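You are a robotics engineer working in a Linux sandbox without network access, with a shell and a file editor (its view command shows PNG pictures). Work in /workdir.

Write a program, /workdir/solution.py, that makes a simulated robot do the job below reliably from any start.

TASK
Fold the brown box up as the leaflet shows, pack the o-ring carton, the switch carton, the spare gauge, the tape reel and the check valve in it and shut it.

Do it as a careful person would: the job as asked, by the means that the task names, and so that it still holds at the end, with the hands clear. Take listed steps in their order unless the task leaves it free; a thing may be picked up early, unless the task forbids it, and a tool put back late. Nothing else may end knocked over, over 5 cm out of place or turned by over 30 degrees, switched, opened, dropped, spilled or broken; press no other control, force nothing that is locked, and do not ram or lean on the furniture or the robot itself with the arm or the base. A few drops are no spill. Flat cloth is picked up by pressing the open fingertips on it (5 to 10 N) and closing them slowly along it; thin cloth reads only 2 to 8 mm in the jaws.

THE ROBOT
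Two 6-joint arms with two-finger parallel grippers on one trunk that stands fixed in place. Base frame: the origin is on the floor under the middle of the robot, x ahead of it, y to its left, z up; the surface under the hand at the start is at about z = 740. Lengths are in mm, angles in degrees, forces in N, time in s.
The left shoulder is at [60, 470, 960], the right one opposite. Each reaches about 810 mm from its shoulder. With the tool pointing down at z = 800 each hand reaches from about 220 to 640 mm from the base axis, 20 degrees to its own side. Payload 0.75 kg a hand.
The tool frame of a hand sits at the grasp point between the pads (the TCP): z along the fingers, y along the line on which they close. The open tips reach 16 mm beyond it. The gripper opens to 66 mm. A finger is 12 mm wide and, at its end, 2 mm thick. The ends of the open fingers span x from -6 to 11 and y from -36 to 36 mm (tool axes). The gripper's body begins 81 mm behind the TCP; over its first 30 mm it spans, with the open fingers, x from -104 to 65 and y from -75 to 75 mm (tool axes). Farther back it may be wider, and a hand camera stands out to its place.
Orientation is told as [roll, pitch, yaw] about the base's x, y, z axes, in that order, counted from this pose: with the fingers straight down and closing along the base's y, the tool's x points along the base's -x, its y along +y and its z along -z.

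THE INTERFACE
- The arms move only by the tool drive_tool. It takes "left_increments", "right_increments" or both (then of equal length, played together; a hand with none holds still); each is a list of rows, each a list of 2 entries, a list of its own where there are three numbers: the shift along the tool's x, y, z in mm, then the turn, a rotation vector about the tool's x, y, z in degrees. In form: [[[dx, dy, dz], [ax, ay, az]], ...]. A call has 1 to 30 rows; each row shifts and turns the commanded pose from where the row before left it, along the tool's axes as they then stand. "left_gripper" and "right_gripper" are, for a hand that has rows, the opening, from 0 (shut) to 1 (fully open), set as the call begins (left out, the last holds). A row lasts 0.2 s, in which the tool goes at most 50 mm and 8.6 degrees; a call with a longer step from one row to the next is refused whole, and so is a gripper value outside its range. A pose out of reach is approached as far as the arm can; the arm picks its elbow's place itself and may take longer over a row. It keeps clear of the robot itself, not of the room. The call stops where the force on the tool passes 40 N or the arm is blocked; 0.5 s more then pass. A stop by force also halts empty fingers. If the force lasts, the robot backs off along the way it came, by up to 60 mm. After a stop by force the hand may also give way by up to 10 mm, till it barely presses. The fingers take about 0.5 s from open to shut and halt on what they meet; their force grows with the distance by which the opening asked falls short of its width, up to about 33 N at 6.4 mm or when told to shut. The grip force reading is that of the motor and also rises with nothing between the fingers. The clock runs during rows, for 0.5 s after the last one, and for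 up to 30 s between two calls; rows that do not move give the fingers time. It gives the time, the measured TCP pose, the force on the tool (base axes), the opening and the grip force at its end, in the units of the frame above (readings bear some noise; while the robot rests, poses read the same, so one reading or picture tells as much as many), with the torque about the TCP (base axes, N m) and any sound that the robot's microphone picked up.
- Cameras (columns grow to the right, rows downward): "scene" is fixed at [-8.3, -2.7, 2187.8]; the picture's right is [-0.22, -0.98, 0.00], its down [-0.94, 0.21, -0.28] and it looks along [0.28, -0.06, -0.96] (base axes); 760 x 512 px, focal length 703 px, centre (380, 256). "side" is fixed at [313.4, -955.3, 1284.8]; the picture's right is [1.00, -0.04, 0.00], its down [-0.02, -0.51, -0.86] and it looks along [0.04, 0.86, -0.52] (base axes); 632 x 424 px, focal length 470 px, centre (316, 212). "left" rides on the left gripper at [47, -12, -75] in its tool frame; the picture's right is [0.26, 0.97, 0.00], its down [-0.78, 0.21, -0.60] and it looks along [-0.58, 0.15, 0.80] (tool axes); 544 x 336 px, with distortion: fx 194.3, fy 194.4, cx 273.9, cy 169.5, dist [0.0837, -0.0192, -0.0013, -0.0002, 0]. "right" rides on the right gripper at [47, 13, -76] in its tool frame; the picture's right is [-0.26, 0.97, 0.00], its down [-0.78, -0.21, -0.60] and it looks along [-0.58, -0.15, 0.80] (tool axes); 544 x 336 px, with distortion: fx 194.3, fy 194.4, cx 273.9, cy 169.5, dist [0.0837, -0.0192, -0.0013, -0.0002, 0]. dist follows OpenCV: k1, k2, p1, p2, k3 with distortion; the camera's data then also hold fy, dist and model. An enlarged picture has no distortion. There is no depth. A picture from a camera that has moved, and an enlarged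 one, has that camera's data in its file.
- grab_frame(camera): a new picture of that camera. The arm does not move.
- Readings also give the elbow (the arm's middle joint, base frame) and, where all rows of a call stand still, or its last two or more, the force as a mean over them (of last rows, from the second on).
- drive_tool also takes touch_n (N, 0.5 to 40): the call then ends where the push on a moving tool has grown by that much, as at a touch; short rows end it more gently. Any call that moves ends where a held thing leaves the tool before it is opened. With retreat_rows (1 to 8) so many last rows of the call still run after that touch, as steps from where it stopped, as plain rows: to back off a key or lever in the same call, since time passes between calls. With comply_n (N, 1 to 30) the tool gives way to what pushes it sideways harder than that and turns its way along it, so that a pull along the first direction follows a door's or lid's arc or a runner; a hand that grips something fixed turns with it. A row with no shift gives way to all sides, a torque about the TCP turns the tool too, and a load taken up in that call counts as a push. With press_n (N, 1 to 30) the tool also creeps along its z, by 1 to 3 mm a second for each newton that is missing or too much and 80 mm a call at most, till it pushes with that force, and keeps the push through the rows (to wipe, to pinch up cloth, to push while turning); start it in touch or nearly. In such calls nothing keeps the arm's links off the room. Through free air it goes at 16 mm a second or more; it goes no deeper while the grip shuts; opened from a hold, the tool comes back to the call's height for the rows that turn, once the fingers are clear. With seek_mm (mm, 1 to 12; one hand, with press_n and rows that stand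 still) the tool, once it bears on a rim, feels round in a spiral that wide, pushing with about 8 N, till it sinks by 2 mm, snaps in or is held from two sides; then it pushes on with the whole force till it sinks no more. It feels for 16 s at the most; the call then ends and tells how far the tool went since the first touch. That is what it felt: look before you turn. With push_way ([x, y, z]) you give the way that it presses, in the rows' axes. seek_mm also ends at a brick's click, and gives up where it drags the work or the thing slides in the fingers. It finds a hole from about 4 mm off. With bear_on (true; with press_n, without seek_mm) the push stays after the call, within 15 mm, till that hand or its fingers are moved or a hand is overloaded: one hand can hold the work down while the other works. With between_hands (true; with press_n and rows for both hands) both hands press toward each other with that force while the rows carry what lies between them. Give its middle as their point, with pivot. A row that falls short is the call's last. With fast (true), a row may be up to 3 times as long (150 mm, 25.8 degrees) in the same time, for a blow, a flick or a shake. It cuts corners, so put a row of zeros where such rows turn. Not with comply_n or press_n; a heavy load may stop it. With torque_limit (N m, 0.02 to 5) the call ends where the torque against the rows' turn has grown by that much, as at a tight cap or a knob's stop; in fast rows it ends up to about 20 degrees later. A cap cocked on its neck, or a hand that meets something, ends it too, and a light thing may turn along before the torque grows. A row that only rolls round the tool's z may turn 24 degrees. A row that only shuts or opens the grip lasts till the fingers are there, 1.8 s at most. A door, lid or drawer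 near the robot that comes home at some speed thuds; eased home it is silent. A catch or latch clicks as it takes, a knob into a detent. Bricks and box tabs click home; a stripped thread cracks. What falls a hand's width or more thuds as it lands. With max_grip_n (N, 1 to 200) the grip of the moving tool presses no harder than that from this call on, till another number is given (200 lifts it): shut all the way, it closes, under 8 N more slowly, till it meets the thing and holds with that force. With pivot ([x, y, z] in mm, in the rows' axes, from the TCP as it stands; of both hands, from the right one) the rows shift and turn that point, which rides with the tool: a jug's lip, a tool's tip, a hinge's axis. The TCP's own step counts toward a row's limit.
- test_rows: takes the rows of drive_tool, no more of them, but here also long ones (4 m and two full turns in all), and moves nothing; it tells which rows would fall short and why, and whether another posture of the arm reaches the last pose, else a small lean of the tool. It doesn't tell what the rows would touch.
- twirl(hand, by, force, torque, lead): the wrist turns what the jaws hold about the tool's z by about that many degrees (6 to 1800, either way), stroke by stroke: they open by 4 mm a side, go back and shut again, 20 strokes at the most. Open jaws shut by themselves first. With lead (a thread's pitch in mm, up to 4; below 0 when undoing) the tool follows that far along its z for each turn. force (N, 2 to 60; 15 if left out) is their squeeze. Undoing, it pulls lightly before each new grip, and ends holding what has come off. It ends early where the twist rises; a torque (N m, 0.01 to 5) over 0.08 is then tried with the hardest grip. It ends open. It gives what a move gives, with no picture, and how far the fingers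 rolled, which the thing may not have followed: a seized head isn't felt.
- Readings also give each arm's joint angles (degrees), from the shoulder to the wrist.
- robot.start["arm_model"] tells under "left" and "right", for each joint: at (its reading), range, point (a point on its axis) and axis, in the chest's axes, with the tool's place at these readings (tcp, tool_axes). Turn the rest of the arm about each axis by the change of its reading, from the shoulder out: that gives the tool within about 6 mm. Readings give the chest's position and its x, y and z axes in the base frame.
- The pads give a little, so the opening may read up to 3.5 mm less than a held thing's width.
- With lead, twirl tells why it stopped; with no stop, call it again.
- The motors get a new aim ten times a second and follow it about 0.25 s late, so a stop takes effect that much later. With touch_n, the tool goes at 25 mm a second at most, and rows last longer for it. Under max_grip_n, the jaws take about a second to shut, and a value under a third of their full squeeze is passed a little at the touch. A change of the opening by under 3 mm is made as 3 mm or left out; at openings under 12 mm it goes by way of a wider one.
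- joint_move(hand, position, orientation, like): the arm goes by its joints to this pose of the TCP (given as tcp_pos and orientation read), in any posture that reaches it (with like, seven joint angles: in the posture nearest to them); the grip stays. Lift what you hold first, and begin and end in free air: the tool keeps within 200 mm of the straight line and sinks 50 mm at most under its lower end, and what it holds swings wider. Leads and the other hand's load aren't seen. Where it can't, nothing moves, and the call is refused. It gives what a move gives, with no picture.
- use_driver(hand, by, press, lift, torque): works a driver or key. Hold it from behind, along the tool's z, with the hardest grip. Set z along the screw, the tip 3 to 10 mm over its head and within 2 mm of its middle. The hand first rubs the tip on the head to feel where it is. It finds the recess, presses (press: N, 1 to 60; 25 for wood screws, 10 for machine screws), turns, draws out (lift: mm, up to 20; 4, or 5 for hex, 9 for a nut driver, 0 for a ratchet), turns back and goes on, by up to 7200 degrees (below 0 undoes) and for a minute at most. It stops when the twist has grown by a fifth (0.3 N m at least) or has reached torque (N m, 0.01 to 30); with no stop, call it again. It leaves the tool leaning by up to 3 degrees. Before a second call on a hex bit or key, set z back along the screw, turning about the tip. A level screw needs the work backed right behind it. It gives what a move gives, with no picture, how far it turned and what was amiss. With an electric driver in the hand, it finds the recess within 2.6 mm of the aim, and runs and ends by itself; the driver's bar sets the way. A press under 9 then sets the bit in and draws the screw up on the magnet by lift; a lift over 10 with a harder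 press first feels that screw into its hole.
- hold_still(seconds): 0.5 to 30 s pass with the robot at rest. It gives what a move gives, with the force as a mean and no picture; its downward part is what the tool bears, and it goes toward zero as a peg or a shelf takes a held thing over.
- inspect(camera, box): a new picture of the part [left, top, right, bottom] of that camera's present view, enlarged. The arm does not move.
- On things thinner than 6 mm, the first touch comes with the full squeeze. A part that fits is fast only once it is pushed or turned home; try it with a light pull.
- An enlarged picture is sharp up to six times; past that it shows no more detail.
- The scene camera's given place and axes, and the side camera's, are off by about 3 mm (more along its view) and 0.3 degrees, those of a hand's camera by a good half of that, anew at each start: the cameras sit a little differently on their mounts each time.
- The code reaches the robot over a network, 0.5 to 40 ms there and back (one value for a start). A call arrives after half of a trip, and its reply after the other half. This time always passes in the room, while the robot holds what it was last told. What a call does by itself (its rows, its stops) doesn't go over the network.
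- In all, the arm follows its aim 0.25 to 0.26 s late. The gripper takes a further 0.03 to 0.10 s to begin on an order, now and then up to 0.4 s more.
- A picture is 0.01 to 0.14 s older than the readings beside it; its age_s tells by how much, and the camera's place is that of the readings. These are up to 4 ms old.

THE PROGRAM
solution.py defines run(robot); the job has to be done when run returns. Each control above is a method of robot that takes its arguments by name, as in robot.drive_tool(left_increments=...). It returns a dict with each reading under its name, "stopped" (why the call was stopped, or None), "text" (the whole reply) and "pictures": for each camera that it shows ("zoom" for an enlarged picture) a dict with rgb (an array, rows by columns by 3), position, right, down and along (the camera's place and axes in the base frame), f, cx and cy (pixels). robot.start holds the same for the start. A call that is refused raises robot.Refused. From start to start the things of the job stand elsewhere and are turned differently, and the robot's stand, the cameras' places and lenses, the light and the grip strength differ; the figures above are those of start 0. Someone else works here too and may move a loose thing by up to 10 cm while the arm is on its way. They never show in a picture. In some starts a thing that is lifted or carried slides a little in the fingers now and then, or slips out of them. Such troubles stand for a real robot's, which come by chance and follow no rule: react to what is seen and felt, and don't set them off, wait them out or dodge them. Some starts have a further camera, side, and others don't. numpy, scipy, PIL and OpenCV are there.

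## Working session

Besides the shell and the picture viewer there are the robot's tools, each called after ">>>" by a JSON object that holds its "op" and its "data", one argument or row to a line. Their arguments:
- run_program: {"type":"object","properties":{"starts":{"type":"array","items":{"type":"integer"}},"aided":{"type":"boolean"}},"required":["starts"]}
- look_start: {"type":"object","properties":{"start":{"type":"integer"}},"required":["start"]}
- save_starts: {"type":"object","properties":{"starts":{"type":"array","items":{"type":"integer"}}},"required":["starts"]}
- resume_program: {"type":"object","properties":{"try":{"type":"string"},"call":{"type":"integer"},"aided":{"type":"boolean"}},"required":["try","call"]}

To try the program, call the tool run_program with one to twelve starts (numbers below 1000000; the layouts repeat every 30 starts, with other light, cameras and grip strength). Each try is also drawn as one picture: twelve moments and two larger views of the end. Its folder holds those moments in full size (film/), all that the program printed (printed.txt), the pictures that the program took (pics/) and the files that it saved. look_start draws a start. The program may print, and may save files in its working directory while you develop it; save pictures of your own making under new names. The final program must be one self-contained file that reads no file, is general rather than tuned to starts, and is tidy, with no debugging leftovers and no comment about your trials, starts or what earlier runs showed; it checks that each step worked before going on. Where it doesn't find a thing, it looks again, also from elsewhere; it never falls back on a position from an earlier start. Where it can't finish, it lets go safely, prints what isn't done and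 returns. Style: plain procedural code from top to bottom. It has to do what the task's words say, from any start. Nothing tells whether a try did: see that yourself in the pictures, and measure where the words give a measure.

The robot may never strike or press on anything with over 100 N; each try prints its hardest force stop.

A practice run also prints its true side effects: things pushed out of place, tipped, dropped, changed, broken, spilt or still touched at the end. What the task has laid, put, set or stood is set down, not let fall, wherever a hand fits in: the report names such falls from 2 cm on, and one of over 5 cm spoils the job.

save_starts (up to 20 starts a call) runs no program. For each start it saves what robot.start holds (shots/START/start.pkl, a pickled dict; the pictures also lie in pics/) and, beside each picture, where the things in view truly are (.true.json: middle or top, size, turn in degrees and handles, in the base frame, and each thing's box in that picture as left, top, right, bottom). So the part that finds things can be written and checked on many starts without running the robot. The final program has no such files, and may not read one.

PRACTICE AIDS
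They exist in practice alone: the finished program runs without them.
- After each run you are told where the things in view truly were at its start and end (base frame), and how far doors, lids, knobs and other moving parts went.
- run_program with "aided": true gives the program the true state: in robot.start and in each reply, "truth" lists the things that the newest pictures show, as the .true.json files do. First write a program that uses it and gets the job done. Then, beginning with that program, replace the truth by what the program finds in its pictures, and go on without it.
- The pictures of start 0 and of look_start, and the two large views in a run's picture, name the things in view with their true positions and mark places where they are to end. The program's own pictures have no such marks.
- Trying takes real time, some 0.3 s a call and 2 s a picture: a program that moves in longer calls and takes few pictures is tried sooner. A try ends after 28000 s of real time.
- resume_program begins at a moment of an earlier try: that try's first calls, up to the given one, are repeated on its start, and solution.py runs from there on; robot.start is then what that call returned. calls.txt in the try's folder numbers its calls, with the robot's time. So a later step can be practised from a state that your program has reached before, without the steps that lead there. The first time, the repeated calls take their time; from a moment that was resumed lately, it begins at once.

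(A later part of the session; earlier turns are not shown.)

```bash
cd /workdir; cat main.py; cat lid.py
```

```text
def facing():
    """1 where the lid lies to the robot's right, -1 where it lies to its left."""
    return -np.sign(np.cos(np.radians(S.box["yaw"])))


def pair(name):
    """The far and the near one of two like panels."""
    return (name + "-", name + "+")[::int(facing())]


def station(name=None):
    """Where the box is best worked on: in the middle, or off to one side for its long creases."""
    x, y = max(372, S.table.front + 76), 10
    if name and "ear" in name and name == pair(name[:-1])[1]:
        x = max(x, 408)
    if name and name[:-1] in ("side", "wing"):
        x, y = 405, 110
        if name == pair(name[:-1])[1] and not started(name):
            x, y = max(408, S.table.front + 125 + WIDTH[name]), 90
    return x, y * facing(), 90 + 90 * facing()


def work_zone():
    """The part of the table that the box is going to cover."""
    names = [None, *pair("side"), *pair("wing")]
    return footprint([S.box] + [{**S.box, **dict(zip(POSE, station(name)))} for name in names])


def clear_table():
    """Put aside the things that lie where the box is to be worked on."""
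    for _ in range(12):
        find_things()
        zone = work_zone()
        close = [name for name, place in S.things.items() if (zone[:, :2] @ place[:2] + zone[:, 2]).max() < 62]
        if not close:
            return
        plans = {name: plan_carry(name, free_places(name, zone), False) for name in close}
        name = min(close, key=lambda name: plans[name][0])
        attempt(carry, name, plans[name], 40)
    raise Trouble("things lie in the way")


def bring(goal, plan):
    """Drag the box to the best place near a station, unless the next step's plan is as good where it lies."""
    def cost(x, y, yaw):
        lying, S.box = S.box, {**S.box, "x": x, "y": y, "yaw": yaw}
        zone = footprint([S.box])
        total = plan()[0] + shortfall((S.leaflet[:, :2] @ zone[:, :2].T + zone[:, 2]).max(1).min(), 5, 20)
        S.box = lying
        return total
    for tries in range(4):
        pose = np.array([S.box[name] for name in POSE])
        here = cost(*pose) + S.setbacks // 2 if (abs(wrap(pose - goal)) < (45, 50, 7 + tries)).all() else np.inf
        if here < 2:
            return
        there, shift = min((cost(goal[0] + shift, *goal[1:]) + abs(shift) / 30, shift) for shift in (-12, 0, 15, 30))
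        if here < there + 1 + tries:
            return
        clear_table()
        attempt(drag, goal[0] + shift, *goal[1:])
        look_over()


def retreat():
    """Let go of whatever is held, and draw both hands off the work."""
    for hand in sorted(HANDS, key=opening, reverse=True):
        for _ in range(3):
            p, R, _ = S.arm[hand].goal
            try:
                if p[2] < 900:
                    move(hand, (p, R, REST), grip=min(66, opening(hand) + 16) if opening(hand) > 1 else 0, wait=4, max_grip_n=200)
                    move(hand, p - 25 * R[:, 2], p - 25 * R[:, 2] + 50 * UP, pace=10)
                break
            except Trouble as trouble:
                print("While drawing back:", trouble)


def attempt(action, *arguments):
    """Do one action; where it is stopped, draw back so that it can be tried in another way."""
    try:
        result = action(*arguments)
        S.setbacks = 0
        return result
    except Trouble as trouble:
        print(f"{action.__name__} was stopped: {trouble}")
        S.setbacks += 1
        retreat()


def start_panel(name):
    """Pinch a panel till it stands off the table."""
    for _ in range(14):
        if started(name):
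            return
        bring(station(name), lambda: plan_pinch(name))
        attempt(pinch, name)
        look_over()
    raise Trouble(f"the {name} panel does not come off the table")


def raise_panel(name, far, least):
    """Bend a panel so far, again and again, till it rests at the least angle that will do."""
    for tries in range(7):
        if S.box[name] >= least - tries:
            return
        start_panel(name)
        bring(station(name), lambda: plan_bend(name, {name: far}))
        attempt(bend, name, {name: min(170, far + 4 * tries)})
        look_over(*family(name))
        if S.box[name] < 35:
            S.box.update(dict.fromkeys(family(name), 0.0))
    raise Trouble(f"the {name} panel does not stay up")


def turn_ear(name):
    """Turn an ear in till it rests square."""
    for _ in range(7):
        if S.box[name] >= 86:
            return
        if S.box[name] < 55:
            bring(station(name), lambda: plan_ear(name, 150))
            attempt(fold_ear, name, 150)
        else:
            bring(station(name), lambda: plan_squeeze(name))
            attempt(squeeze_ear, name)
        look_over(PANELS[name][0], name)
    raise Trouble(f"the {name} does not stay in")


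def raise_sides():
    clear_table()
    far, near = pair("side")
    start_panel(near)
    for name in (far, near):
        raise_panel(name, 166, 84)


def turn_ears():
    for names in zip(pair("front ear"), pair("back ear")):
        for name in names:
            turn_ear(name)


def lock_front():
    """Roll the front wall over the ears till its tabs are heard to go home."""
    S.clicks = 0
    for _ in range(6):
        start_panel("inner")
        bring(station(), plan_roll)
        attempt(roll_front)
        S.box.update(front=90.0, rim=90.0, inner=90.0)
        look_over("front")
        if S.clicks >= 2 and S.box["front"] > 80:
            S.box["front"] = 90.0
            return
        S.box.update(dict.fromkeys(family("front"), 0.0) if S.box["front"] < 25 else {"rim": 54.0, "inner": 60.0})
    raise Trouble("the tabs of the front wall are not home")


def raise_lid_edges():
    far, near = pair("wing")
    start_panel(near)
    for name, reach, least in ((far, 170, 87), (near, 170, 87), ("flap", 115, 52)):
        raise_panel(name, reach, least)


def packed(name):
    """Whether a thing was last seen inside the box's walls."""
    if name not in S.things:
        return False
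    local = (body(name, *S.things[name]) - box_point(0, 0)) @ rot_z(np.radians(S.box["yaw"]))
    return abs(local[:, 0]).max() < 94 and -73 < local[:, 1].min() and local[:, 1].max() < 86


def pack():
    """Put the things in the box one by one, till all are seen to lie in it."""
    bring(station(), plan_lid)
    laid = set()
    for _ in range(18):
        find_things()
        loose = [name for name in THINGS if name not in laid or not packed(name)]
        if not loose:
            return
        for name in [name for name in loose if name in S.things][:1]:
            plan = plan_carry(name, box_places(name), True)
            if plan[0] > 5 and packed(name):
                laid.add(name)
                continue
            if plan[0] > 5:
                plan = min(plan, plan_carry(name, free_places(name, work_zone()), False), key=lambda plan: plan[0])
            laid = laid | {name} if attempt(carry, name, plan, 72) else laid - {name}
        look_over()
    raise Trouble("not in the box: " + ", ".join(name for name in THINGS if not packed(name)))


def shut():
    """Lift the lid, bring it over and see that it stays shut."""
    S.things = {}
    for _ in range(6):
        attempt(lift_lid if S.box["back"] + S.box["lid"] < 10 else shut_lid)
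        look_over("back", "lid", "flap")
        if S.box["back"] > 80 and S.box["back"] + S.box["lid"] > 172:
            return
    raise Trouble("the lid does not stay shut")


STEPS = [("finding the blank", calibrate), ("raising the sides", raise_sides), ("turning the ears in", turn_ears),
         ("locking the front wall", lock_front), ("creasing the lid's wings and flap", raise_lid_edges),
         ("packing", pack), ("shutting the lid", shut)]


# How the lid comes over: the angles of the back wall and of the lid's crease, and how far from that it is pushed.
SWING = np.array([(0, 0, 125), (42, 24, 120), (70, 29, 80), (90, 38, 40), (90, 64, 40), (90, 80, 40), (90, 90, 40)], float)


def lid_state(k, flap=None):
    back, lid = (np.interp(k, range(len(SWING)), [S.box[name], *column[1:]]) for name, column in zip(("back", "lid"), SWING.T))
    return {**S.box, "back": back, "lid": lid, "flap": S.box["flap"] if flap is None else flap}


def front_hand():
    return HANDS[int(np.cos(np.radians(S.box["yaw"])) > 0)]


def clash(poses, boxes, skip):
    """How near a hand comes to the card, other than the panels it is to touch, as both move."""
    names = [name for name in PANELS if name not in skip]
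    return shortfall(min(room(pose, card_points(box, names)) for pose, box in zip(poses, boxes)), 0, 10)


def poke_pose(name, box, spot, way, veer, tilt, roll):
    """Shut fingertips on a spot of a panel's outer face, leaning toward the box's back (1) or front (-1)."""
    R, t = placed(box)[name]
    axes = lean(S.box["yaw"] + 90 * way + veer, tilt, roll)
    tip = R @ [*spot, -1.5] + t + axes @ (np.tanh(4 * R[:, 2] @ axes) * [-5.5, -2, 0])
    while name == "lid" and room((tip, axes, 0), np.linspace((-30, 302.5, 0), (30, 302.5, 0), 13) @ R.T + t) < 1:
        tip -= R[:, 2]
    return tip + max(0.0, TABLE + 18 - tip[2]) * UP, axes, 0


def rim_pose(*way):
    return poke_pose("rim", S.box, (0, -145), 1, *way)


def push_pose(k, *way):
    return poke_pose("lid", lid_state(k), (0, 139.6 + np.interp(k, range(len(SWING)), SWING[:, 2])), -1, *way)


def tuck_pose(k, flap, *way):
    return poke_pose("flap", lid_state(k, flap), (0, 325), 1, *way)


def plan_lid():
    """How one hand holds the rim and tucks the flap in, and how the other pushes the lid over."""
    pushes, tucks = (0, 1, 2, 3, 4, 6), ((4, None), (4, 115), (5, 105))

    def push_poses(hand, *way):
        return [push_pose(k, *way) for k in pushes]

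    def tuck_poses(hand, *way):
        return [tuck_pose(*state, *way) for state in tucks] + [rim_pose(*way)]
    leans = [(veer, tilt, roll) for veer in (-30, -15, 0, 15, 30) for tilt in (50, 57) for roll in (0, 180)]
    push = ranked([((way[0] / 40) ** 2 + clash(push_poses(0, *way), map(lid_state, pushes), ["lid", "flap"]), other(front_hand()), *way)
                   for way in leans], push_poses, [around()])[0]
    tuck = ranked([((way[0] / 30) ** 2 + clash(tuck_poses(0, *way), [lid_state(*state) for state in tucks], ["flap", *family("front")]), front_hand(), *way)
                   for way in leans], tuck_poses, [around()])[0]
    return push[0] + tuck[0], push[1], tuck[1]


def hold_rim(hand, *way):
    p, R, _ = rim_pose(*way)
    move(hand, (p + 8 * UP, R), pace=10)
    settle(hand)
    move(hand, p, (p, R, -12 * UP), pace=4)


def flap_pose(shift, slant, lag, flip, k):
    """Fingers astride the flap as the lid is lifted; they lag behind its turn by so many degrees."""
    R, t = placed(lid_state(k, S.box["flap"] - lag * k))["flap"]
    return R @ [shift, 329, 0] + t, frame(turn(R[:, 2], slant) @ -R[:, 1], flip * R[:, 2]), 10


def lift_lid():
    """With the box held by its rim, take the lid by its flap and lift it so that it stays off the table."""
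    def poses(hand, *way):
        p, R, _ = flap_pose(*way, 0)
        return [(p - 40 * R[:, 2], R, 30)] + [flap_pose(*way, k) for k in (0, 0.5, 1)]
    options = [((slant / 40) ** 2 + (shift / 50) ** 2 + (lag / 25) ** 2, other(front_hand()), shift, slant, lag, flip)
               for shift in (-30, 0, 30) for slant in (-30, -15, 0, 15, 30) for lag in (0, 7, 14, 21) for flip in (1, -1)]
    (cost, (hand, *way)), hold = ranked(options, poses, [around()])[0], plan_lid()[2]
    note("lift", round(cost, 2), hand, way, hold)
    go({hand: poses(hand, *way)[0], hold[0]: raised(rim_pose(*hold[1:]), 30)})
    look_close(*HANDS)
    hold_rim(*hold)
    move(hand, flap_pose(*way, 0)[:2], pace=8)
    move(hand, grip=0, wait=7, max_grip_n=10)
    snap("grip", 250, hand)
    move(hand, *[flap_pose(*way, k)[:2] for k in np.linspace(0, 1, 20)], pace=10)
    snap("up", 250, hand)
    move(hand, *[flap_pose(*way, k)[:2] for k in np.linspace(1, 0.4, 10)], pace=10)
    move(hand, grip=30, wait=3)
    p, R, _ = S.arm[hand].goal
    move(hand, p - 50 * R[:, 2], pace=12, wait=0)
    let_go(hold[0])
    S.box.update(lid_state(0.35))


def shut_lid():
    """Push the lid over, guide its flap in behind the front wall and press it shut."""
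    cost, (back, *push_way), (front, *tuck_way) = plan_lid()
    note("lid", round(cost, 2), push_way, tuck_way)
    rear = unit(box_point(0, 1) - box_point(0, 0))

    def push(k, force=0.0):
        return (*push_pose(k, *push_way)[:2], force * placed(lid_state(k))["lid"][0][:, 2])

    def tuck(k, flap, gap=0.0):
        (p, R, _), inward = tuck_pose(k, flap, *tuck_way), placed(lid_state(k, flap))["flap"][0][:, 2]
        return p - gap * inward, R, (flap - S.box["flap"]) / 20 * inward
    p, R, _ = push(0)
    p -= min(8.0, p[2] - TABLE - 18) * UP
    go({back: (p + 80 * rear + 20 * UP, R, 0), front: raised(rim_pose(*tuck_way), 30)})
    look_close(front)
    hold_rim(front, *tuck_way)
    move(back, p + 80 * rear, p, pace=10)
    snap("under", 250, back)
    for k in (1, 2, 3, 4):
        move(back, *[push(j, 0.4 * j) for j in np.linspace(k - 1, k, 10)], pace=7)
        snap("push", 220, back)
    p = S.arm[front].goal[0]
    move(front, (p, None, REST), p + 6 * UP, p + 10 * UP - 45 * rear, tuck(4, S.box["flap"], 25), tuck(4, S.box["flap"], 10), pace=8)
    settle(front)
    snap("near", 150, front)
    move(front, *[tuck(4, flap) for flap in np.linspace(S.box["flap"], 115, 12)], pace=4)
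    snap("tucked", 150, front)
    show(back)
    steps = np.linspace(0, 1, 10)
    drive({front: route(front, [tuck(4 + j, 115 - 10 * j) for j in steps], 5), back: route(back, [push(4 + j, 2) for j in steps], 5)})
    snap("in", 150, front)
    p, R, _ = S.arm[front].goal
    move(front, (p - 50 * R[:, 2], R, REST), pace=8, wait=0)
    snap("left", 150, back)
    move(back, *[push(k, 2) for k in np.linspace(5, 6, 6)], push(6, 8), pace=4)
    snap("pressed", 150, back)
    let_go(back)
    snap("end", 150, back)
    S.box.update(lid_state(6, 90), **{"wing+": 90, "wing-": 90})
```

```bash
cd /workdir; grep -h -B3 "!! stopped.*force on the tool" runs/065_start*/log.txt | cut -c1-150 | grep -v "^--" | head -90
```

```text
    r26 ph26.2 th27.9 w49.8 g15.5 a-2.7 ov1.4 sl-0.4 tw-2.6 tip(-17.4,4.5) F[ 9  2 34] box-26.2
  !! stopped in row 2 (left hand): the held thing left the tool; the commanded pose is now the measured one
    r35 ph35.1 th9.5 w22.5 g0.1 a-29.7 ov-7.0 sl-1.1 tw2.2 tip(-15.9,4.5) F[-1  6 35] box-25.2
  !! stopped in row 2 (left hand): the force on the tool passed its limit at 45 N (the readings are from after the stop); the commanded pose is now th
    shut ph-2.7 th0.4 w56.7 g9.3 a3.8 ov1.5 sl0.4 tw-0.4 tip(-1.9,3.7) F[-1  5 26] box12.6
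    r2 ph0.4 th3.5 w54.9 g9.1 a2.1 ov1.3 sl0.7 tw2.1 tip(-10.7,3.7) F[-13   5  27] box4.4
    r9 ph6.4 th9.5 w52.5 g16.1 a-0.2 ov1.4 sl0.9 tw2.0 tip(-15.6,3.9) F[-12   4  25] box-2.6
  !! stopped in row 2 (left hand): the force on the tool passed its limit at 40 N (the readings are from after the stop); the commanded pose is now th
   close 0.00 0.00
    shut ph-2.6 th0.1 w58.9 g8.7 a6.0 ov1.3 sl-0.0 tw-1.0 tip(-3.3,3.1) F[ 2  0 19] box1.5
    r2 ph0.6 th3.5 w57.6 g9.1 a4.8 ov1.1 sl0.8 tw1.8 tip(-8.6,3.1) F[-11   3  24] box-4.3
  !! stopped in row 2 (left hand): the force on the tool passed its limit at 40 N (the readings are from after the stop); the commanded pose is now th
    r2 ph2.7 th5.9 w58.4 g10.0 a5.7 ov1.2 sl-0.1 tw-0.6 tip(-4.3,2.4) F[-6  8 30] box1.1
    r9 ph7.7 th11.0 w57.9 g16.6 a5.3 ov0.9 sl-0.9 tw0.9 tip(-4.2,2.8) F[-10   7  33] box1.1
    r17 ph14.9 th19.0 w57.5 g16.7 a5.3 ov0.9 sl-1.5 tw2.5 tip(-6.5,3.0) F[-14   7  35] box-0.9
  !! stopped in row 2 (left hand): the force on the tool passed its limit at 40 N (the readings are from after the stop); the commanded pose is now th
    r26 ph24.0 th28.7 w44.9 g15.5 a1.3 ov1.7 sl-1.5 tw-2.4 tip(-5.1,3.3) F[-14  -4  32] box5.9
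    r35 ph33.9 th37.0 w42.4 g15.8 a-1.4 ov1.9 sl-1.1 tw-0.8 tip(-2.7,3.5) F[-16  -3  34] box4.9
    r44 ph43.6 th46.5 w42.0 g15.0 a-1.9 ov2.5 sl0.3 tw0.1 tip(-3.5,3.9) F[-13  -1  32] box2.9
  !! stopped in row 2 (right hand): the force on the tool passed its limit at 43 N (the readings are from after the stop); the commanded pose is now t
    r26 ph17.0 th21.1 w44.1 g15.6 a0.2 ov1.7 sl5.2 tw-5.9 tip(-27.7,3.4) F[-16   1  34] box-1.5
    r35 ph25.6 th29.6 w43.3 g15.8 a-0.5 ov2.0 sl6.7 tw-4.8 tip(-27.3,3.7) F[-16   1  36] box-1.5
    r44 ph34.9 th38.5 w42.0 g16.4 a-1.9 ov2.6 sl5.9 tw-2.9 tip(-26.5,4.0) F[-13   1  32] box-1.5
  !! stopped in row 2 (right hand): the force on the tool passed its limit at 43 N (the readings are from after the stop); the commanded pose is now t
    r2 ph2.4 th5.6 w57.6 g9.9 a4.8 ov1.2 sl-0.2 tw-1.0 tip(-4.6,4.5) F[-7  6 31] box3.8
    r9 ph8.3 th12.0 w57.2 g14.9 a4.7 ov1.2 sl0.1 tw0.0 tip(-4.6,4.7) F[-10   6  33] box4.8
    r17 ph15.4 th19.7 w56.7 g16.0 a4.5 ov1.3 sl1.5 tw2.0 tip(-5.7,5.1) F[-13   6  36] box5.8
  !! stopped in row 2 (left hand): the force on the tool passed its limit at 40 N (the readings are from after the stop); the commanded pose is now th
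    r26 ph20.0 th23.7 w53.9 g12.7 a1.7 ov1.4 sl-5.3 tw4.5 tip(-8.8,2.3) F[-15   4  35] box-10.5
    r35 ph28.1 th32.3 w53.3 g13.9 a1.4 ov1.9 sl-6.6 tw4.2 tip(-9.8,2.6) F[-15   5  34] box-11.5
    r44 ph37.3 th41.0 w51.8 g12.3 a-0.1 ov2.2 sl-6.7 tw3.0 tip(-8.9,2.9) F[-13   4  32] box-11.5
  !! stopped in row 2 (left hand): the force on the tool passed its limit at 42 N (the readings are from after the stop); the commanded pose is now th
    r2 ph2.0 th5.9 w49.3 g10.1 a5.0 ov1.3 sl0.4 tw0.3 tip(-1.5,3.4) F[-9 -4 30] box-3.7
    r9 ph7.6 th11.7 w48.7 g18.3 a4.6 ov1.1 sl0.8 tw-1.8 tip(-2.5,3.5) F[-12  -5  34] box-1.6
    r17 ph14.7 th19.6 w48.4 g17.2 a4.6 ov1.2 sl1.6 tw-3.1 tip(-5.1,3.5) F[-13  -4  34] box1.6
  !! stopped in row 2 (right hand): the force on the tool passed its limit at 41 N (the readings are from after the stop); the commanded pose is now t
    r2 ph1.7 th5.1 w58.6 g9.2 a5.8 ov1.5 sl-0.3 tw-0.2 tip(-4.0,3.0) F[-8  5 31] box0.5
    r9 ph7.4 th11.2 w58.3 g12.8 a5.8 ov1.3 sl-1.2 tw2.1 tip(-6.1,2.5) F[-10   6  32] box-1.4
    r17 ph14.2 th18.9 w57.8 g13.0 a5.6 ov1.5 sl-2.2 tw3.1 tip(-8.1,3.2) F[-14   5  35] box-2.4
  !! stopped in row 3 (left hand): the force on the tool passed its limit at 40 N (the readings are from after the stop); the commanded pose is now th
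look12 r 92 [ 0.  -0.1 -0.1 -0.2 -0.1 -0.1] err [4.5 6.2 0.8] 
   close 0.00 0.02
    shut ph-2.6 th0.0 w55.2 g9.1 a2.3 ov1.0 sl0.2 tw1.1 tip(1.5,3.5) F[-3 -4 18] box8.4
  !! stopped in row 6 (right hand): the force on the tool passed its limit at 40 N (the readings are from after the stop); the commanded pose is now t
    r9 ph8.0 th12.6 w58.6 g16.4 a6.1 ov1.9 sl0.4 tw0.1 tip(-4.8,4.3) F[-11 -10  33] box6.2
    r17 ph13.7 th18.8 w57.9 g15.7 a5.7 ov1.9 sl1.2 tw-1.6 tip(-7.4,4.7) F[-13  -7  33] box3.3
    r26 ph21.0 th27.1 w57.3 g16.1 a5.6 ov2.2 sl2.7 tw-2.7 tip(-9.7,5.2) F[-13  -5  33] box1.3
  !! stopped in row 2 (right hand): the force on the tool passed its limit at 40 N (the readings are from after the stop); the commanded pose is now t
    r2 ph1.9 th5.7 w47.5 g9.7 a3.2 ov1.4 sl0.9 tw0.8 tip(-1.6,2.6) F[-9  4 30] box6.8
    r9 ph6.9 th11.1 w47.2 g16.0 a3.0 ov1.4 sl0.9 tw2.7 tip(-3.9,2.6) F[-11   6  32] box10.9
    r17 ph14.2 th19.1 w46.7 g15.4 a2.8 ov1.7 sl2.2 tw3.4 tip(-5.1,2.8) F[-15   3  36] box12.9
  !! stopped in row 2 (left hand): the force on the tool passed its limit at 40 N (the readings are from after the stop); the commanded pose is now th
    r26 ph23.6 th29.6 w47.8 g11.7 a4.5 ov1.5 sl2.1 tw-2.6 tip(-5.0,2.9) F[-5 12 32] box-6.0
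    r35 ph31.9 th38.8 w47.0 g12.5 a4.3 ov1.8 sl2.8 tw-2.8 tip(-5.5,3.3) F[-2 13 32] box-7.0
    r44 ph40.8 th47.6 w45.3 g11.7 a2.8 ov2.3 sl3.7 tw-2.7 tip(-4.1,3.6) F[-1 12 32] box-7.0
  !! stopped in row 2 (left hand): the force on the tool passed its limit at 44 N (the readings are from after the stop); the commanded pose is now th
    r17 ph15.4 th17.7 w50.4 g16.1 a-2.1 ov1.3 sl-0.8 tw3.7 tip(-18.2,3.3) F[12  0 26] box-14.9
    r26 ph25.7 th27.7 w50.9 g16.7 a-1.5 ov1.1 sl-0.5 tw3.5 tip(-19.1,3.2) F[ 9 -1 28] box-14.9
    r35 ph35.5 th36.8 w50.9 g17.2 a-1.4 ov0.8 sl-1.1 tw1.1 tip(-20.0,3.0) F[ 2 -3 31] box-16.8
  !! stopped in row 2 (right hand): the force on the tool passed its limit at 42 N (the readings are from after the stop); the commanded pose is now t
    r2 ph1.6 th5.4 w47.8 g9.3 a3.4 ov1.3 sl0.1 tw-0.2 tip(-0.3,4.1) F[-8  4 27] box-0.0
    r9 ph7.3 th11.2 w47.5 g17.5 a3.3 ov1.2 sl0.7 tw1.9 tip(-2.4,4.1) F[-12   5  34] box3.2
    r17 ph13.4 th17.8 w47.0 g16.9 a3.1 ov1.3 sl2.2 tw3.8 tip(-5.2,4.4) F[-13   5  32] box7.3
  !! stopped in row 2 (left hand): the force on the tool passed its limit at 40 N (the readings are from after the stop); the commanded pose is now th
    r9 ph6.6 th10.0 w43.9 g17.6 a-0.4 ov1.2 sl0.4 tw-2.1 tip(-14.7,3.8) F[-2 10 24] box-10.9
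    r17 ph14.4 th18.0 w43.7 g17.1 a-0.4 ov1.4 sl0.3 tw-1.8 tip(-19.3,4.2) F[ 0 11 27] box-15.9
    r26 ph24.3 th27.9 w43.2 g16.2 a-0.7 ov1.7 sl0.6 tw-1.7 tip(-18.9,4.8) F[ 0 14 33] box-15.9
  !! stopped in row 2 (left hand): the force on the tool passed its limit at 40 N (the readings are from after the stop); the commanded pose is now th
    r26 ph20.2 th24.5 w55.2 g15.2 a3.2 ov1.5 sl-5.6 tw4.9 tip(-9.1,3.1) F[-15   4  37] box-11.2
    r35 ph28.3 th33.3 w54.2 g16.0 a2.5 ov2.1 sl-6.4 tw4.5 tip(-9.3,3.5) F[-13   4  33] box-11.2
    r44 ph37.7 th40.4 w50.2 g16.5 a-2.2 ov2.6 sl-6.7 tw3.2 tip(-6.1,3.9) F[-13   4  33] box-12.2
  !! stopped in row 2 (left hand): the force on the tool passed its limit at 45 N (the readings are from after the stop); the commanded pose is now th
    r2 ph0.9 th4.4 w47.7 g8.8 a3.3 ov1.2 sl1.4 tw-3.0 tip(-6.5,2.2) F[-12  -1  28] box0.5
    r9 ph6.3 th10.2 w47.7 g11.9 a3.5 ov1.1 sl1.0 tw-3.7 tip(-12.9,1.9) F[-12   1  27] box-2.5
    r17 ph14.2 th18.6 w47.1 g12.9 a3.2 ov1.2 sl0.9 tw-2.7 tip(-19.3,1.8) F[-13   1  34] box-13.7
  !! stopped in row 2 (right hand): the force on the tool passed its limit at 40 N (the readings are from after the stop); the commanded pose is now t
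```

```bash
cd /workdir; for s in 0 10 14 6; do echo == $s; sed -n '/done packing/,$p' runs/063_start$s/log.txt | cut -c1-210 | head -40; done
```

```text
== 0
#### done packing t=2195 real 3031 W+=92 BE+=94 S+=89 front=90 FE+=90 rim=90 flap=63 inner=89 FE-=90 S-=89 BE-=94 W-=91
== saved s5 at call 980
lift 1.04 right [0, 15, 21, 1] ('left', 0, 50, 0)
look103 lr 77 [-0.1  0.   0.1  0.  -0.1  0.1  0.   0.1  0.1 -0.   0.1  0.2] err [14.   1.5  0.3] flap=58(63)
   close 0.00 0.41
   close 0.02 0.00
grip r d [-1.3 -0.6 -2.6] rot [-0.   0.2  0.1] F [ 0.8 -0.3  1.9] w 2.1 14.9 | flap=57
up r d [ 0.2 -1.5  0.2] rot [-0.   0.1 -0.4] F [-5.2 -5.3 -1.2] w 2.1 15.2 | lid=12 flap=41 box [ 365.   35.  742. -180.]
look104 s 102 [] err [13.3  2.5 -0.6] back=15(0) lid=8(-1) flap=58(52)
   cover 0.85
look105 s 30 [] err [  21.  -257.3 -175.5] back=15(0) lid=8(-1) flap=58(52)
   cover 0.71
look106 ss 179 [] err [13.4  2.4 -0. ] back=10(0) lid=4(-1) flap=48(52)
lid 0.05 [0, 50, 0] [0, 50, 0]
look107 l 47 [-0.   0.   0.  -0.  -0.1  0. ] err [13.3  2.2 -0.1] back=10(0) lid=4(-1) flap=48(52)
   close 0.00 0.40
under r d [ 0.2 -1.1 -0.9] rot [-0.2 -0.2 -0.2] F [-2.5 -1.4  1.5] w 0.6 0.0 | lid=0 flap=52 box [366.  35. 741. 180.]
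push r d [ 0.8 -1.8 -1.3] rot [-0.2  0.1 -0.3] F [-0.6 -1.7 -2.8] w 0.9 0.0 | lid=9 box [366.  35. 742. 180.]
push r d [-0.5 -0.1  0.1] rot [-0.1  0.2  0.2] F [-2.4 -3.4  0.9] w 0.9 0.2 |  box [366.  35. 741. 180.]
push r d [ 4.1 -0.9  3.5] rot [ 0.3 -0.3 -0.1] F [-1.8 -3.9  4.5] w 0.9 0.0 | lid=35 back=91
push r d [ 4.2 -3.7 -0.2] rot [-0.4 -0.3 -0.4] F [-1.9 -4.7  4. ] w 0.6 0.0 | lid=60
near l d [-1.2 -1.   0.7] rot [-0.3  0.  -0.5] F [ 0.1 -0.2 -1.6] w 0.0 0.1 |  box [366.  36. 741. 180.]
tucked l d [ 1.  -1.2  4.9] rot [-0.9  0.3  0.6] F [-3.   9.   2.7] w 0.0 0.1 | lid=73 back=85 BE+=89 flap=88 BE-=89 box [366.  32. 741. 180.]
 r d [ 1.6 -1.  -1.2] rot [-0.5 -0.5  0. ] F [-1.  -4.3  3.5] w 0.9 0.0 | 
in l d [ 5.4 -6.3 21.3] rot [-3.1 -0.6  0.2] F [-4.7 11.7 19.2] w 0.0 0.1 | lid=79 flap=76 box [367.  28. 741. 180.]
left r d [ 2.  -1.4 -0.4] rot [-0.4 -0.7  0.2] F [-1.8 -0.8  3.7] w 0.6 0.1 | lid=84 back=87 flap=63 W-=90
pressed r d [ 2.6 -1.7  1.1] rot [-1.1 -2.3  1.6] F [ 1.1  0.6 14.8] w 0.6 0.1 | lid=86 back=90 BE+=90 flap=35 BE-=90
end r d [ 0.9 -0.8 -0.7] rot [-0.2 -0.1 -0.1] F [ 0.2 -0.4 -2.2] w 0.9 0.1 | lid=56 back=78 W+=91 flap=50
look108 s 53 [] err [13.8  4.5  0.2] BE+=94(90) BE-=94(90) back=90(77) lid=90(56) flap=90(50)
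   cover 0.71
look109 s 0 [] err [ -67.  600. -180.] BE+=94(90) BE-=94(90) back=90(77) lid=90(56) flap=90(50)
   cover 0.92
look110 ss 0 [] err [ -67.  600. -180.] BE+=94(90) BE-=94(90) back=70(77) lid=86(56) flap=8(50)
lid 111.49 [15, 50, 180] [-15, 57, 0]
  !! right hand out of reach, approached as far as the arm can: row 21 (row 21: joint 2 at its end (1 is at the shoulder); short by 6.0 mm and 0.0 degrees)
shut_lid was stopped: a pose is out of reach
look111 s 0 [] err [ -67.  600. -180.] BE+=94(89) BE-=94(88) back=70(51) lid=86(51) flap=8(50)
   cover 0.91
look112 s 14 [] err [ 16.  -12.3 -90.5] BE+=94(89) BE-=94(88) back=70(51) lid=86(51) flap=8(50)
   cover 0.68
== 10
#### done packing t=2073 real 2908 S+=90 FE+=90 flap=62 BE+=94 front=90 W-=91 rim=94 inner=85 FE-=90 S-=90 BE-=93 W+=92
== saved s5 at call 924
lift 1.13 right [0, 0, 14, 1] ('left', 0, 50, 0)
look94 lr 84 [-0.   0.   0.   0.  -0.1  0.  -0.   0.1  0.  -0.  -0.2  0.1] err [ 2.9 -4.4 -1. ] rim=90(94) inner=90(85)
   close 0.01 0.22
   close 0.02 0.00
grip r d [3.  2.6 0.9] rot [ 0.2 -0.4  0.1] F [-1.2 -0.5  2.3] w 2.3 9.6 | flap=59 box [387.  46. 742. 179.]
up r d [ 0.7 -1.6 -0.6] rot [ 0.   0.1 -0.2] F [-3.6 -5.3 -0.5] w 2.3 10.5 | lid=13 flap=54 box [387.  47. 743. 179.]
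look95 s 111 [] err [ 2.1 -9.2 -1.1] rim=90(95) inner=90(84) back=15(0) lid=8(-1) flap=60(56)
   cover 0.83
look96 s 30 [] err [  1.3 -68.3   0.2] rim=90(95) inner=90(84) back=15(0) lid=8(-1) flap=60(56)
   cover 0.60
look97 ss 187 [] err [ 2.1 -9.8 -0.8] rim=90(95) inner=90(84) back=8(0) lid=10(-1) flap=62(56)
lid 0.07 [0, 50, 0] [0, 50, 0]
look98 l 38 [-0.   0.   0.   0.1 -0.1 -0.2] err [  2.2 -10.2  -0.9] rim=90(95) inner=90(84) back=8(0) lid=10(-1) flap=62(56)
   close 0.01 0.27
under r d [ 1.8 -2.3 -0.1] rot [-0.3  0.  -0.1] F [-1.6 -0.9  1.4] w 0.0 0.1 | lid=-0 flap=56 box [386.  49. 741. 179.]
push r d [ 1.3 -0.9 -1. ] rot [ 0.1 -0.1 -0.3] F [ 0.3 -1.2 -2.6] w 0.0 0.7 | lid=10 box [386.  50. 742. 179.]
push r d [ 0.6  0.4 -0.7] rot [-0.3 -0.3  0.1] F [-2.2 -3.7  1.2] w 0.0 0.7 | lid=9
push r d [ 6.3 -6.7 -0.1] rot [-0.1 -0.4 -0.7] F [-1.7 -6.8  3.1] w 0.0 0.1 | lid=17 back=91
push r d [ 7.  -6.   0.3] rot [-0.2 -0.3 -0.4] F [-2.1 -6.4  5.1] w 0.0 0.3 | lid=47 box [386.  50. 741. 179.]
near l d [ 0.1 -0.7  0.1] rot [-0.2  0.1 -0.4] F [-3.1  2.1  0.9] w 0.0 18.0 | lid=44 box [385.  56. 741. 179.]
tucked l d [-3.8 -8.   4.7] rot [-0.8  0.8 -0.4] F [-2.9  2.4  1.1] w 0.0 17.9 | 
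 r d [ 5.2 -1.3  1.3] rot [-0.1 -0.6 -0.2] F [-1.4 -4.7  6. ] w 0.0 0.1 | 
in l d [-4.5 -9.6  4.7] rot [-0.8  0.5 -0.8] F [ 0.3 -0.3  1. ] w 0.0 18.6 | lid=56 flap=50 box [385.  58. 741. 179.]
left r d [5.2 0.7 5.9] rot [ 0.2 -0.9 -0.1] F [-0.6 -2.5  6.9] w 0.0 0.1 | lid=59
pressed r d [5.4 0.3 9.4] rot [-0.2 -2.5  1. ] F [ 0.1 -0.8 18.5] w 0.0 0.1 | lid=65 flap=44 box [385.  59. 741. 179.]
end r d [ 3.8 -1.8 -1.3] rot [-0.4  0.1 -0.7] F [-0.9 -0.6 -2. ] w 0.0 0.5 | lid=42 flap=49 back=77 box [385.  62. 741. 179.]
look99 s 22 [] err [  2.  -32.8  -0.7] rim=90(95) inner=90(84) back=90(76) lid=90(42) flap=90(49)
   cover 0.69
look100 s 21 [] err [   7.4 -134.5    5.4] rim=90(95) inner=90(84) back=90(76) lid=90(42) flap=90(49)
   cover 0.74
look101 ss 36 [] err [   7.  -133.8    4.9] rim=90(95) inner=90(84) back=100(76) lid=22(42) flap=84(49)
lid 0.0 [0, 50, 0] [0, 50, 0]
look102 l 10 [-0.1 -0.   0.1  0.2 -0.1  0.3] err [   7.  -134.4    4.9] rim=90(95) inner=90(84) back=100(48) lid=22(34) flap=84(49)
   close 0.01 0.32
under r d [2.2 2.  0.4] rot [-0.1 -0.3  0. ] F [-2.7 -1.8  0.3] w 0.0 0.7 | lid=34 back=49 box [385.  63. 741. 180.]
push r d [0.3 0.7 0.3] rot [ 0.3 -0.1  0.3] F [0.  0.4 1.3] w 0.0 0.5 | back=48
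push r d [-0.5  2.   0.4] rot [-0.1 -0.2  0.4] F [-2.4 -1.2  1.4] w 0.0 0.6 | 
push r d [-2.3  1.8 -1.1] rot [-0.2 -0.   0.7] F [-2.2 -1.5  1.3] w 0.0 0.1 | 
== 14
#### done packing t=1901 real 2595 W+=92 BE+=94 flap=62 S+=90 FE+=90 front=90 rim=94 inner=85 FE-=90 S-=90 BE-=93 W-=91
== saved s5 at call 818
lift 1.01 right [0, 15, 21, 1] ('left', 0, 50, 0)
look84 lr 65 [-0.   0.   0.1 -0.  -0.   0.  -0.   0.1  0.1 -0.   0.   0.2] err [ 0.8  1.8 -0.4] rim=90(94) inner=90(85) flap=58(62)
   close 0.00 0.08
   close 0.05 0.00
grip r d [ 0.2 -0.3 -1.1] rot [-0.1  0.  -0.1] F [ 0.6 -0.6  2. ] w 2.1 16.2 | flap=58
up r d [ 2.2 -2.2  0.1] rot [-0.2 -0.3 -0.3] F [-4.2 -5.6 -1. ] w 2.1 16.5 | lid=13 flap=44 box [ 370.   41.  744. -178.]
look85 s 55 [] err [ 2.   1.5 -1.8] rim=90(95) inner=90(84) back=15(0) lid=8(-1) flap=58(52)
   cover 0.85
look86 s 52 [] err [   6.4 -231.2  179.9] rim=90(95) inner=90(84) back=15(0) lid=8(-1) flap=58(52)
   cover 0.75
look87 ss 90 [] err [ 1.1  1.7 -0.6] rim=90(95) inner=90(84) back=4(0) lid=8(-1) flap=56(52)
lid 0.04 [0, 50, 0] [0, 50, 0]
look88 l 46 [ 0.  -0.   0.   0.1  0.1  0. ] err [ 1.2  1.6 -0.6] rim=90(95) inner=90(84) back=4(0) lid=8(-1) flap=56(52)
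   close 0.01 0.09
under r d [ 0.9 -2.1 -1.1] rot [-0.4  0.  -0.1] F [-1.9 -1.6  1.1] w 0.6 0.0 | lid=0 flap=52 box [ 369.   42.  741. -178.]
push r d [-0.1 -1.5 -1.7] rot [-0.1  0.2 -0.3] F [ 0.1 -1.6 -2.9] w 0.6 0.0 | lid=10 box [ 369.   42.  744. -178.]
push r d [ 1.  -0.5  0.2] rot [-0.1 -0.2 -0.2] F [-2.6 -3.8  0.7] w 0.6 0.1 |  box [ 369.   42.  742. -178.]
push r d [ 4.  -1.3  2.2] rot [ 0.3 -0.3 -0.3] F [-1.6 -4.3  4.3] w 0.6 0.0 | lid=34 back=91 box [ 369.   42.  741. -178.]
push r d [ 3.8 -4.2 -1.2] rot [-0.5 -0.5  0.4] F [-3.3 -6.4  3.3] w 0.6 0.7 | lid=61
near l d [2.8 0.7 1.9] rot [-0.2 -0.3  0.4] F [ 5.5  2.2 -2. ] w 0.0 1.4 | lid=48 flap=77 box [ 370.   52.  741. -178.]
tucked l d [-5.8 -9.1  5.4] rot [-1.   0.1 -1. ] F [0.  5.  0.8] w 0.0 0.8 | lid=49 flap=119 box [ 369.   53.  741. -177.]
 r d [4.8 1.4 4.5] rot [ 0.2 -0.9  0.1] F [-1.2 -4.   7.7] w 0.6 0.1 | 
in l d [ -8.6 -12.4   6.9] rot [-1.3 -0.2 -1.7] F [1.7 0.9 1.4] w 0.0 0.7 | lid=68 flap=122 back=88 box [ 368.   53.  741. -177.]
left r d [4.6 2.6 7.1] rot [ 0.5 -0.9  0.3] F [-0.7 -1.7  6.5] w 0.6 0.1 | lid=64 flap=66 back=91 box [ 369.   53.  741. -177.]
pressed r d [ 5.2  2.  12.5] rot [ 0.2 -2.6  1.5] F [-0.6 -2.3 22.1] w 0.6 0.0 | lid=67 flap=58 back=89 box [ 369.   54.  741. -177.]
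end r d [ 2.6 -0.7 -2. ] rot [-0.1 -0.2 -0.2] F [ 0.1 -0.3 -1.8] w 0.6 0.1 | lid=46 flap=60 back=77 box [ 370.   58.  741. -177.]
look89 s 18 [] err [  4.4 -15.5   0.2] rim=90(95) inner=90(84) back=90(77) lid=90(46) flap=90(60)
   cover 0.78
look90 s 0 [] err [-74. 570.   0.] rim=90(95) inner=90(84) back=90(77) lid=90(46) flap=90(60)
   cover 0.99
look91 ss 0 [] err [-74. 570.   0.] rim=90(95) inner=90(84) back=52(77) flap=36(60)
lid 115.82 [-15, 57, 0] [0, 50, 180]
look92 l 0 [0. 0. 0. 0. 0. 0.] err [-74. 570.   0.] rim=90(95) inner=90(84) back=52(77) lid=44(36) flap=36(60)
   close 0.12 0.62
under r d [ -57.4 -226.5  -12.5] rot [ 0.2 -0.2  0.1] F [ 0.3 -0.4  0.3] w 0.6 0.1 | lid=36
push r d [ -49.1 -160.    -0.7] rot [ 0.8 -0.2  0.6] F [-1.4 -2.3  1.4] w 0.6 0.1 | 
  !! right hand out of reach, approached as far as the arm can: row 15 (row 15: joint 2 at its end (1 is at the shoulder); short by 3.0 mm and 0.0 degrees)
shut_lid was stopped: a pose is out of reach
== 6
#### done packing t=1822 real 2512 flap=65 W+=97 S+=90 W-=91 BE+=94 FE+=90 BE-=94 inner=89 rim=90 front=90 FE-=90 S-=90
== saved s5 at call 813
lift 0.99 right [0, 0, 7, 1] ('left', 0, 50, 0)
look78 lr 56 [-0.   0.1  0.2 -0.2 -0.1  0.2  0.   0.   0.1 -0.1  0.1 -0. ] err [ 2.9 -1.1 -1. ] flap=60(65)
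   close 0.01 0.15
   close 0.02 0.01
grip r d [ 3.  -0.5 -0.3] rot [-0.1 -0.4  0. ] F [-1.7 -1.5  2. ] w 2.3 10.9 | flap=61
up r d [ 1.7 -1.9  1.6] rot [-0.1  0.1 -0.3] F [-3.9 -6.1  0.9] w 2.4 11.2 | lid=14 flap=57 box [ 364.   38.  741. -177.]
look79 s 104 [] err [ 2.6 -1.2 -1.3] back=15(0) lid=8(-1)
   cover 0.84
look80 s 27 [] err [  7.3 -82.8   0.1] back=15(0) lid=8(-1)
   cover 0.56
look81 ss 239 [] err [ 2.7 -3.6 -1.3] back=13(0) lid=5(-1)
lid 0.04 [0, 50, 0] [0, 50, 0]
look82 l 45 [ 0.   0.  -0.  -0.1  0.1 -0.2] err [ 2.8 -3.2 -1.2] back=13(0) lid=5(-1)
   close 0.01 0.16
under r d [ 1.4 -1.2 -1.6] rot [-0.6 -0.2  0.1] F [-2.  -1.   1.8] w 0.0 1.1 | lid=-0 flap=60
push r d [ 0.4 -0.8 -1.3] rot [-0.3 -0.2 -0.1] F [ 0.4 -1.4 -2.7] w 0.0 0.5 | lid=10
push r d [-0.6  0.4 -0.7] rot [-0.1  0.4 -0.1] F [-2.3 -3.   1.2] w 0.0 0.8 | lid=9
push r d [ 3.8 -0.3  4.1] rot [ 0.4 -0.6 -0.4] F [-0.5 -4.1  4.7] w 0.0 1.2 | lid=34 back=91
push r d [ 4.  -3.1 -0. ] rot [-0.1 -0.2 -0.3] F [-1.7 -5.   4.3] w 0.0 0.7 | lid=62
near l d [-0.5  0.1 -1.1] rot [-0.1  0.5  0.2] F [ 2.1 -1.5 -1.3] w 0.0 6.9 | lid=61 flap=61 box [ 365.   40.  741. -178.]
tucked l d [2.4 2.1 2.3] rot [-0.3  0.4  1. ] F [-1.9  7.9  2. ] w 0.0 6.9 | lid=71 flap=104 back=85 BE+=90 BE-=90
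 r d [ 2.2  0.1 -0.2] rot [-0.4 -0.8  0.7] F [-1.8 -6.   4.4] w 0.0 0.2 | 
in l d [-1.4 -2.5  2.1] rot [-0.4  0.6  0.2] F [-0.1  2.5  2.3] w 0.0 6.5 | lid=82 flap=107 back=87 BE-=89
left r d [2.4 0.9 2.2] rot [ 0.1 -0.5  0.5] F [-0.2 -2.5  5.3] w 0.0 0.4 | flap=92
pressed r d [ 2.1 -1.4 -0.7] rot [-1.  -2.   1.4] F [ 1.   1.7 13.2] w 0.0 0.4 | lid=95 flap=85 back=88
end r d [ 1.3  0.  -1.9] rot [-0.5  0.  -0.1] F [ 0.5  0.4 -2. ] w 0.0 0.6 | 
look83 s 49 [] err [ 4.6 -8.7 -0.4] BE+=96(90) BE-=96(90) lid=90(95) W+=90(97) flap=90(85)
   cover 0.65
look84 s 44 [] err [ 23.5 -25.9 -90.3] BE+=96(90) BE-=96(90) lid=90(95) W+=90(97) flap=90(85)
   cover 0.38
look85 ss 93 [] err [ 4.4 -8.7 -0.4] BE+=96(90) BE-=96(90) back=94(88) lid=90(95) W+=90(97) flap=68(85)
#### done shutting the lid t=1934 real 2726 lid=95 flap=85 W+=97 back=88 S+=90 W-=91 BE+=90 FE+=90 BE-=90 inner=89 rim=90 front=90 FE-=90 S-=90
== saved s6 at call 861
TIME {'joint_move': (73, 65, 0), 'drive_tool': (639, 2257, 6765), 'grab_frames': (25, 56, 0), 'inspects': (78, 107, 0), 'grab_framel': (20, 20, 0), 'grab_framer': (26, 25, 0)} cpu 169
END lid=95 flap=85 W+=97 back=88 S+=90 W-=91 BE+=90 FE+=90 BE-=90 inner=89 rim=90 front=90 FE-=90 S-=90
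```

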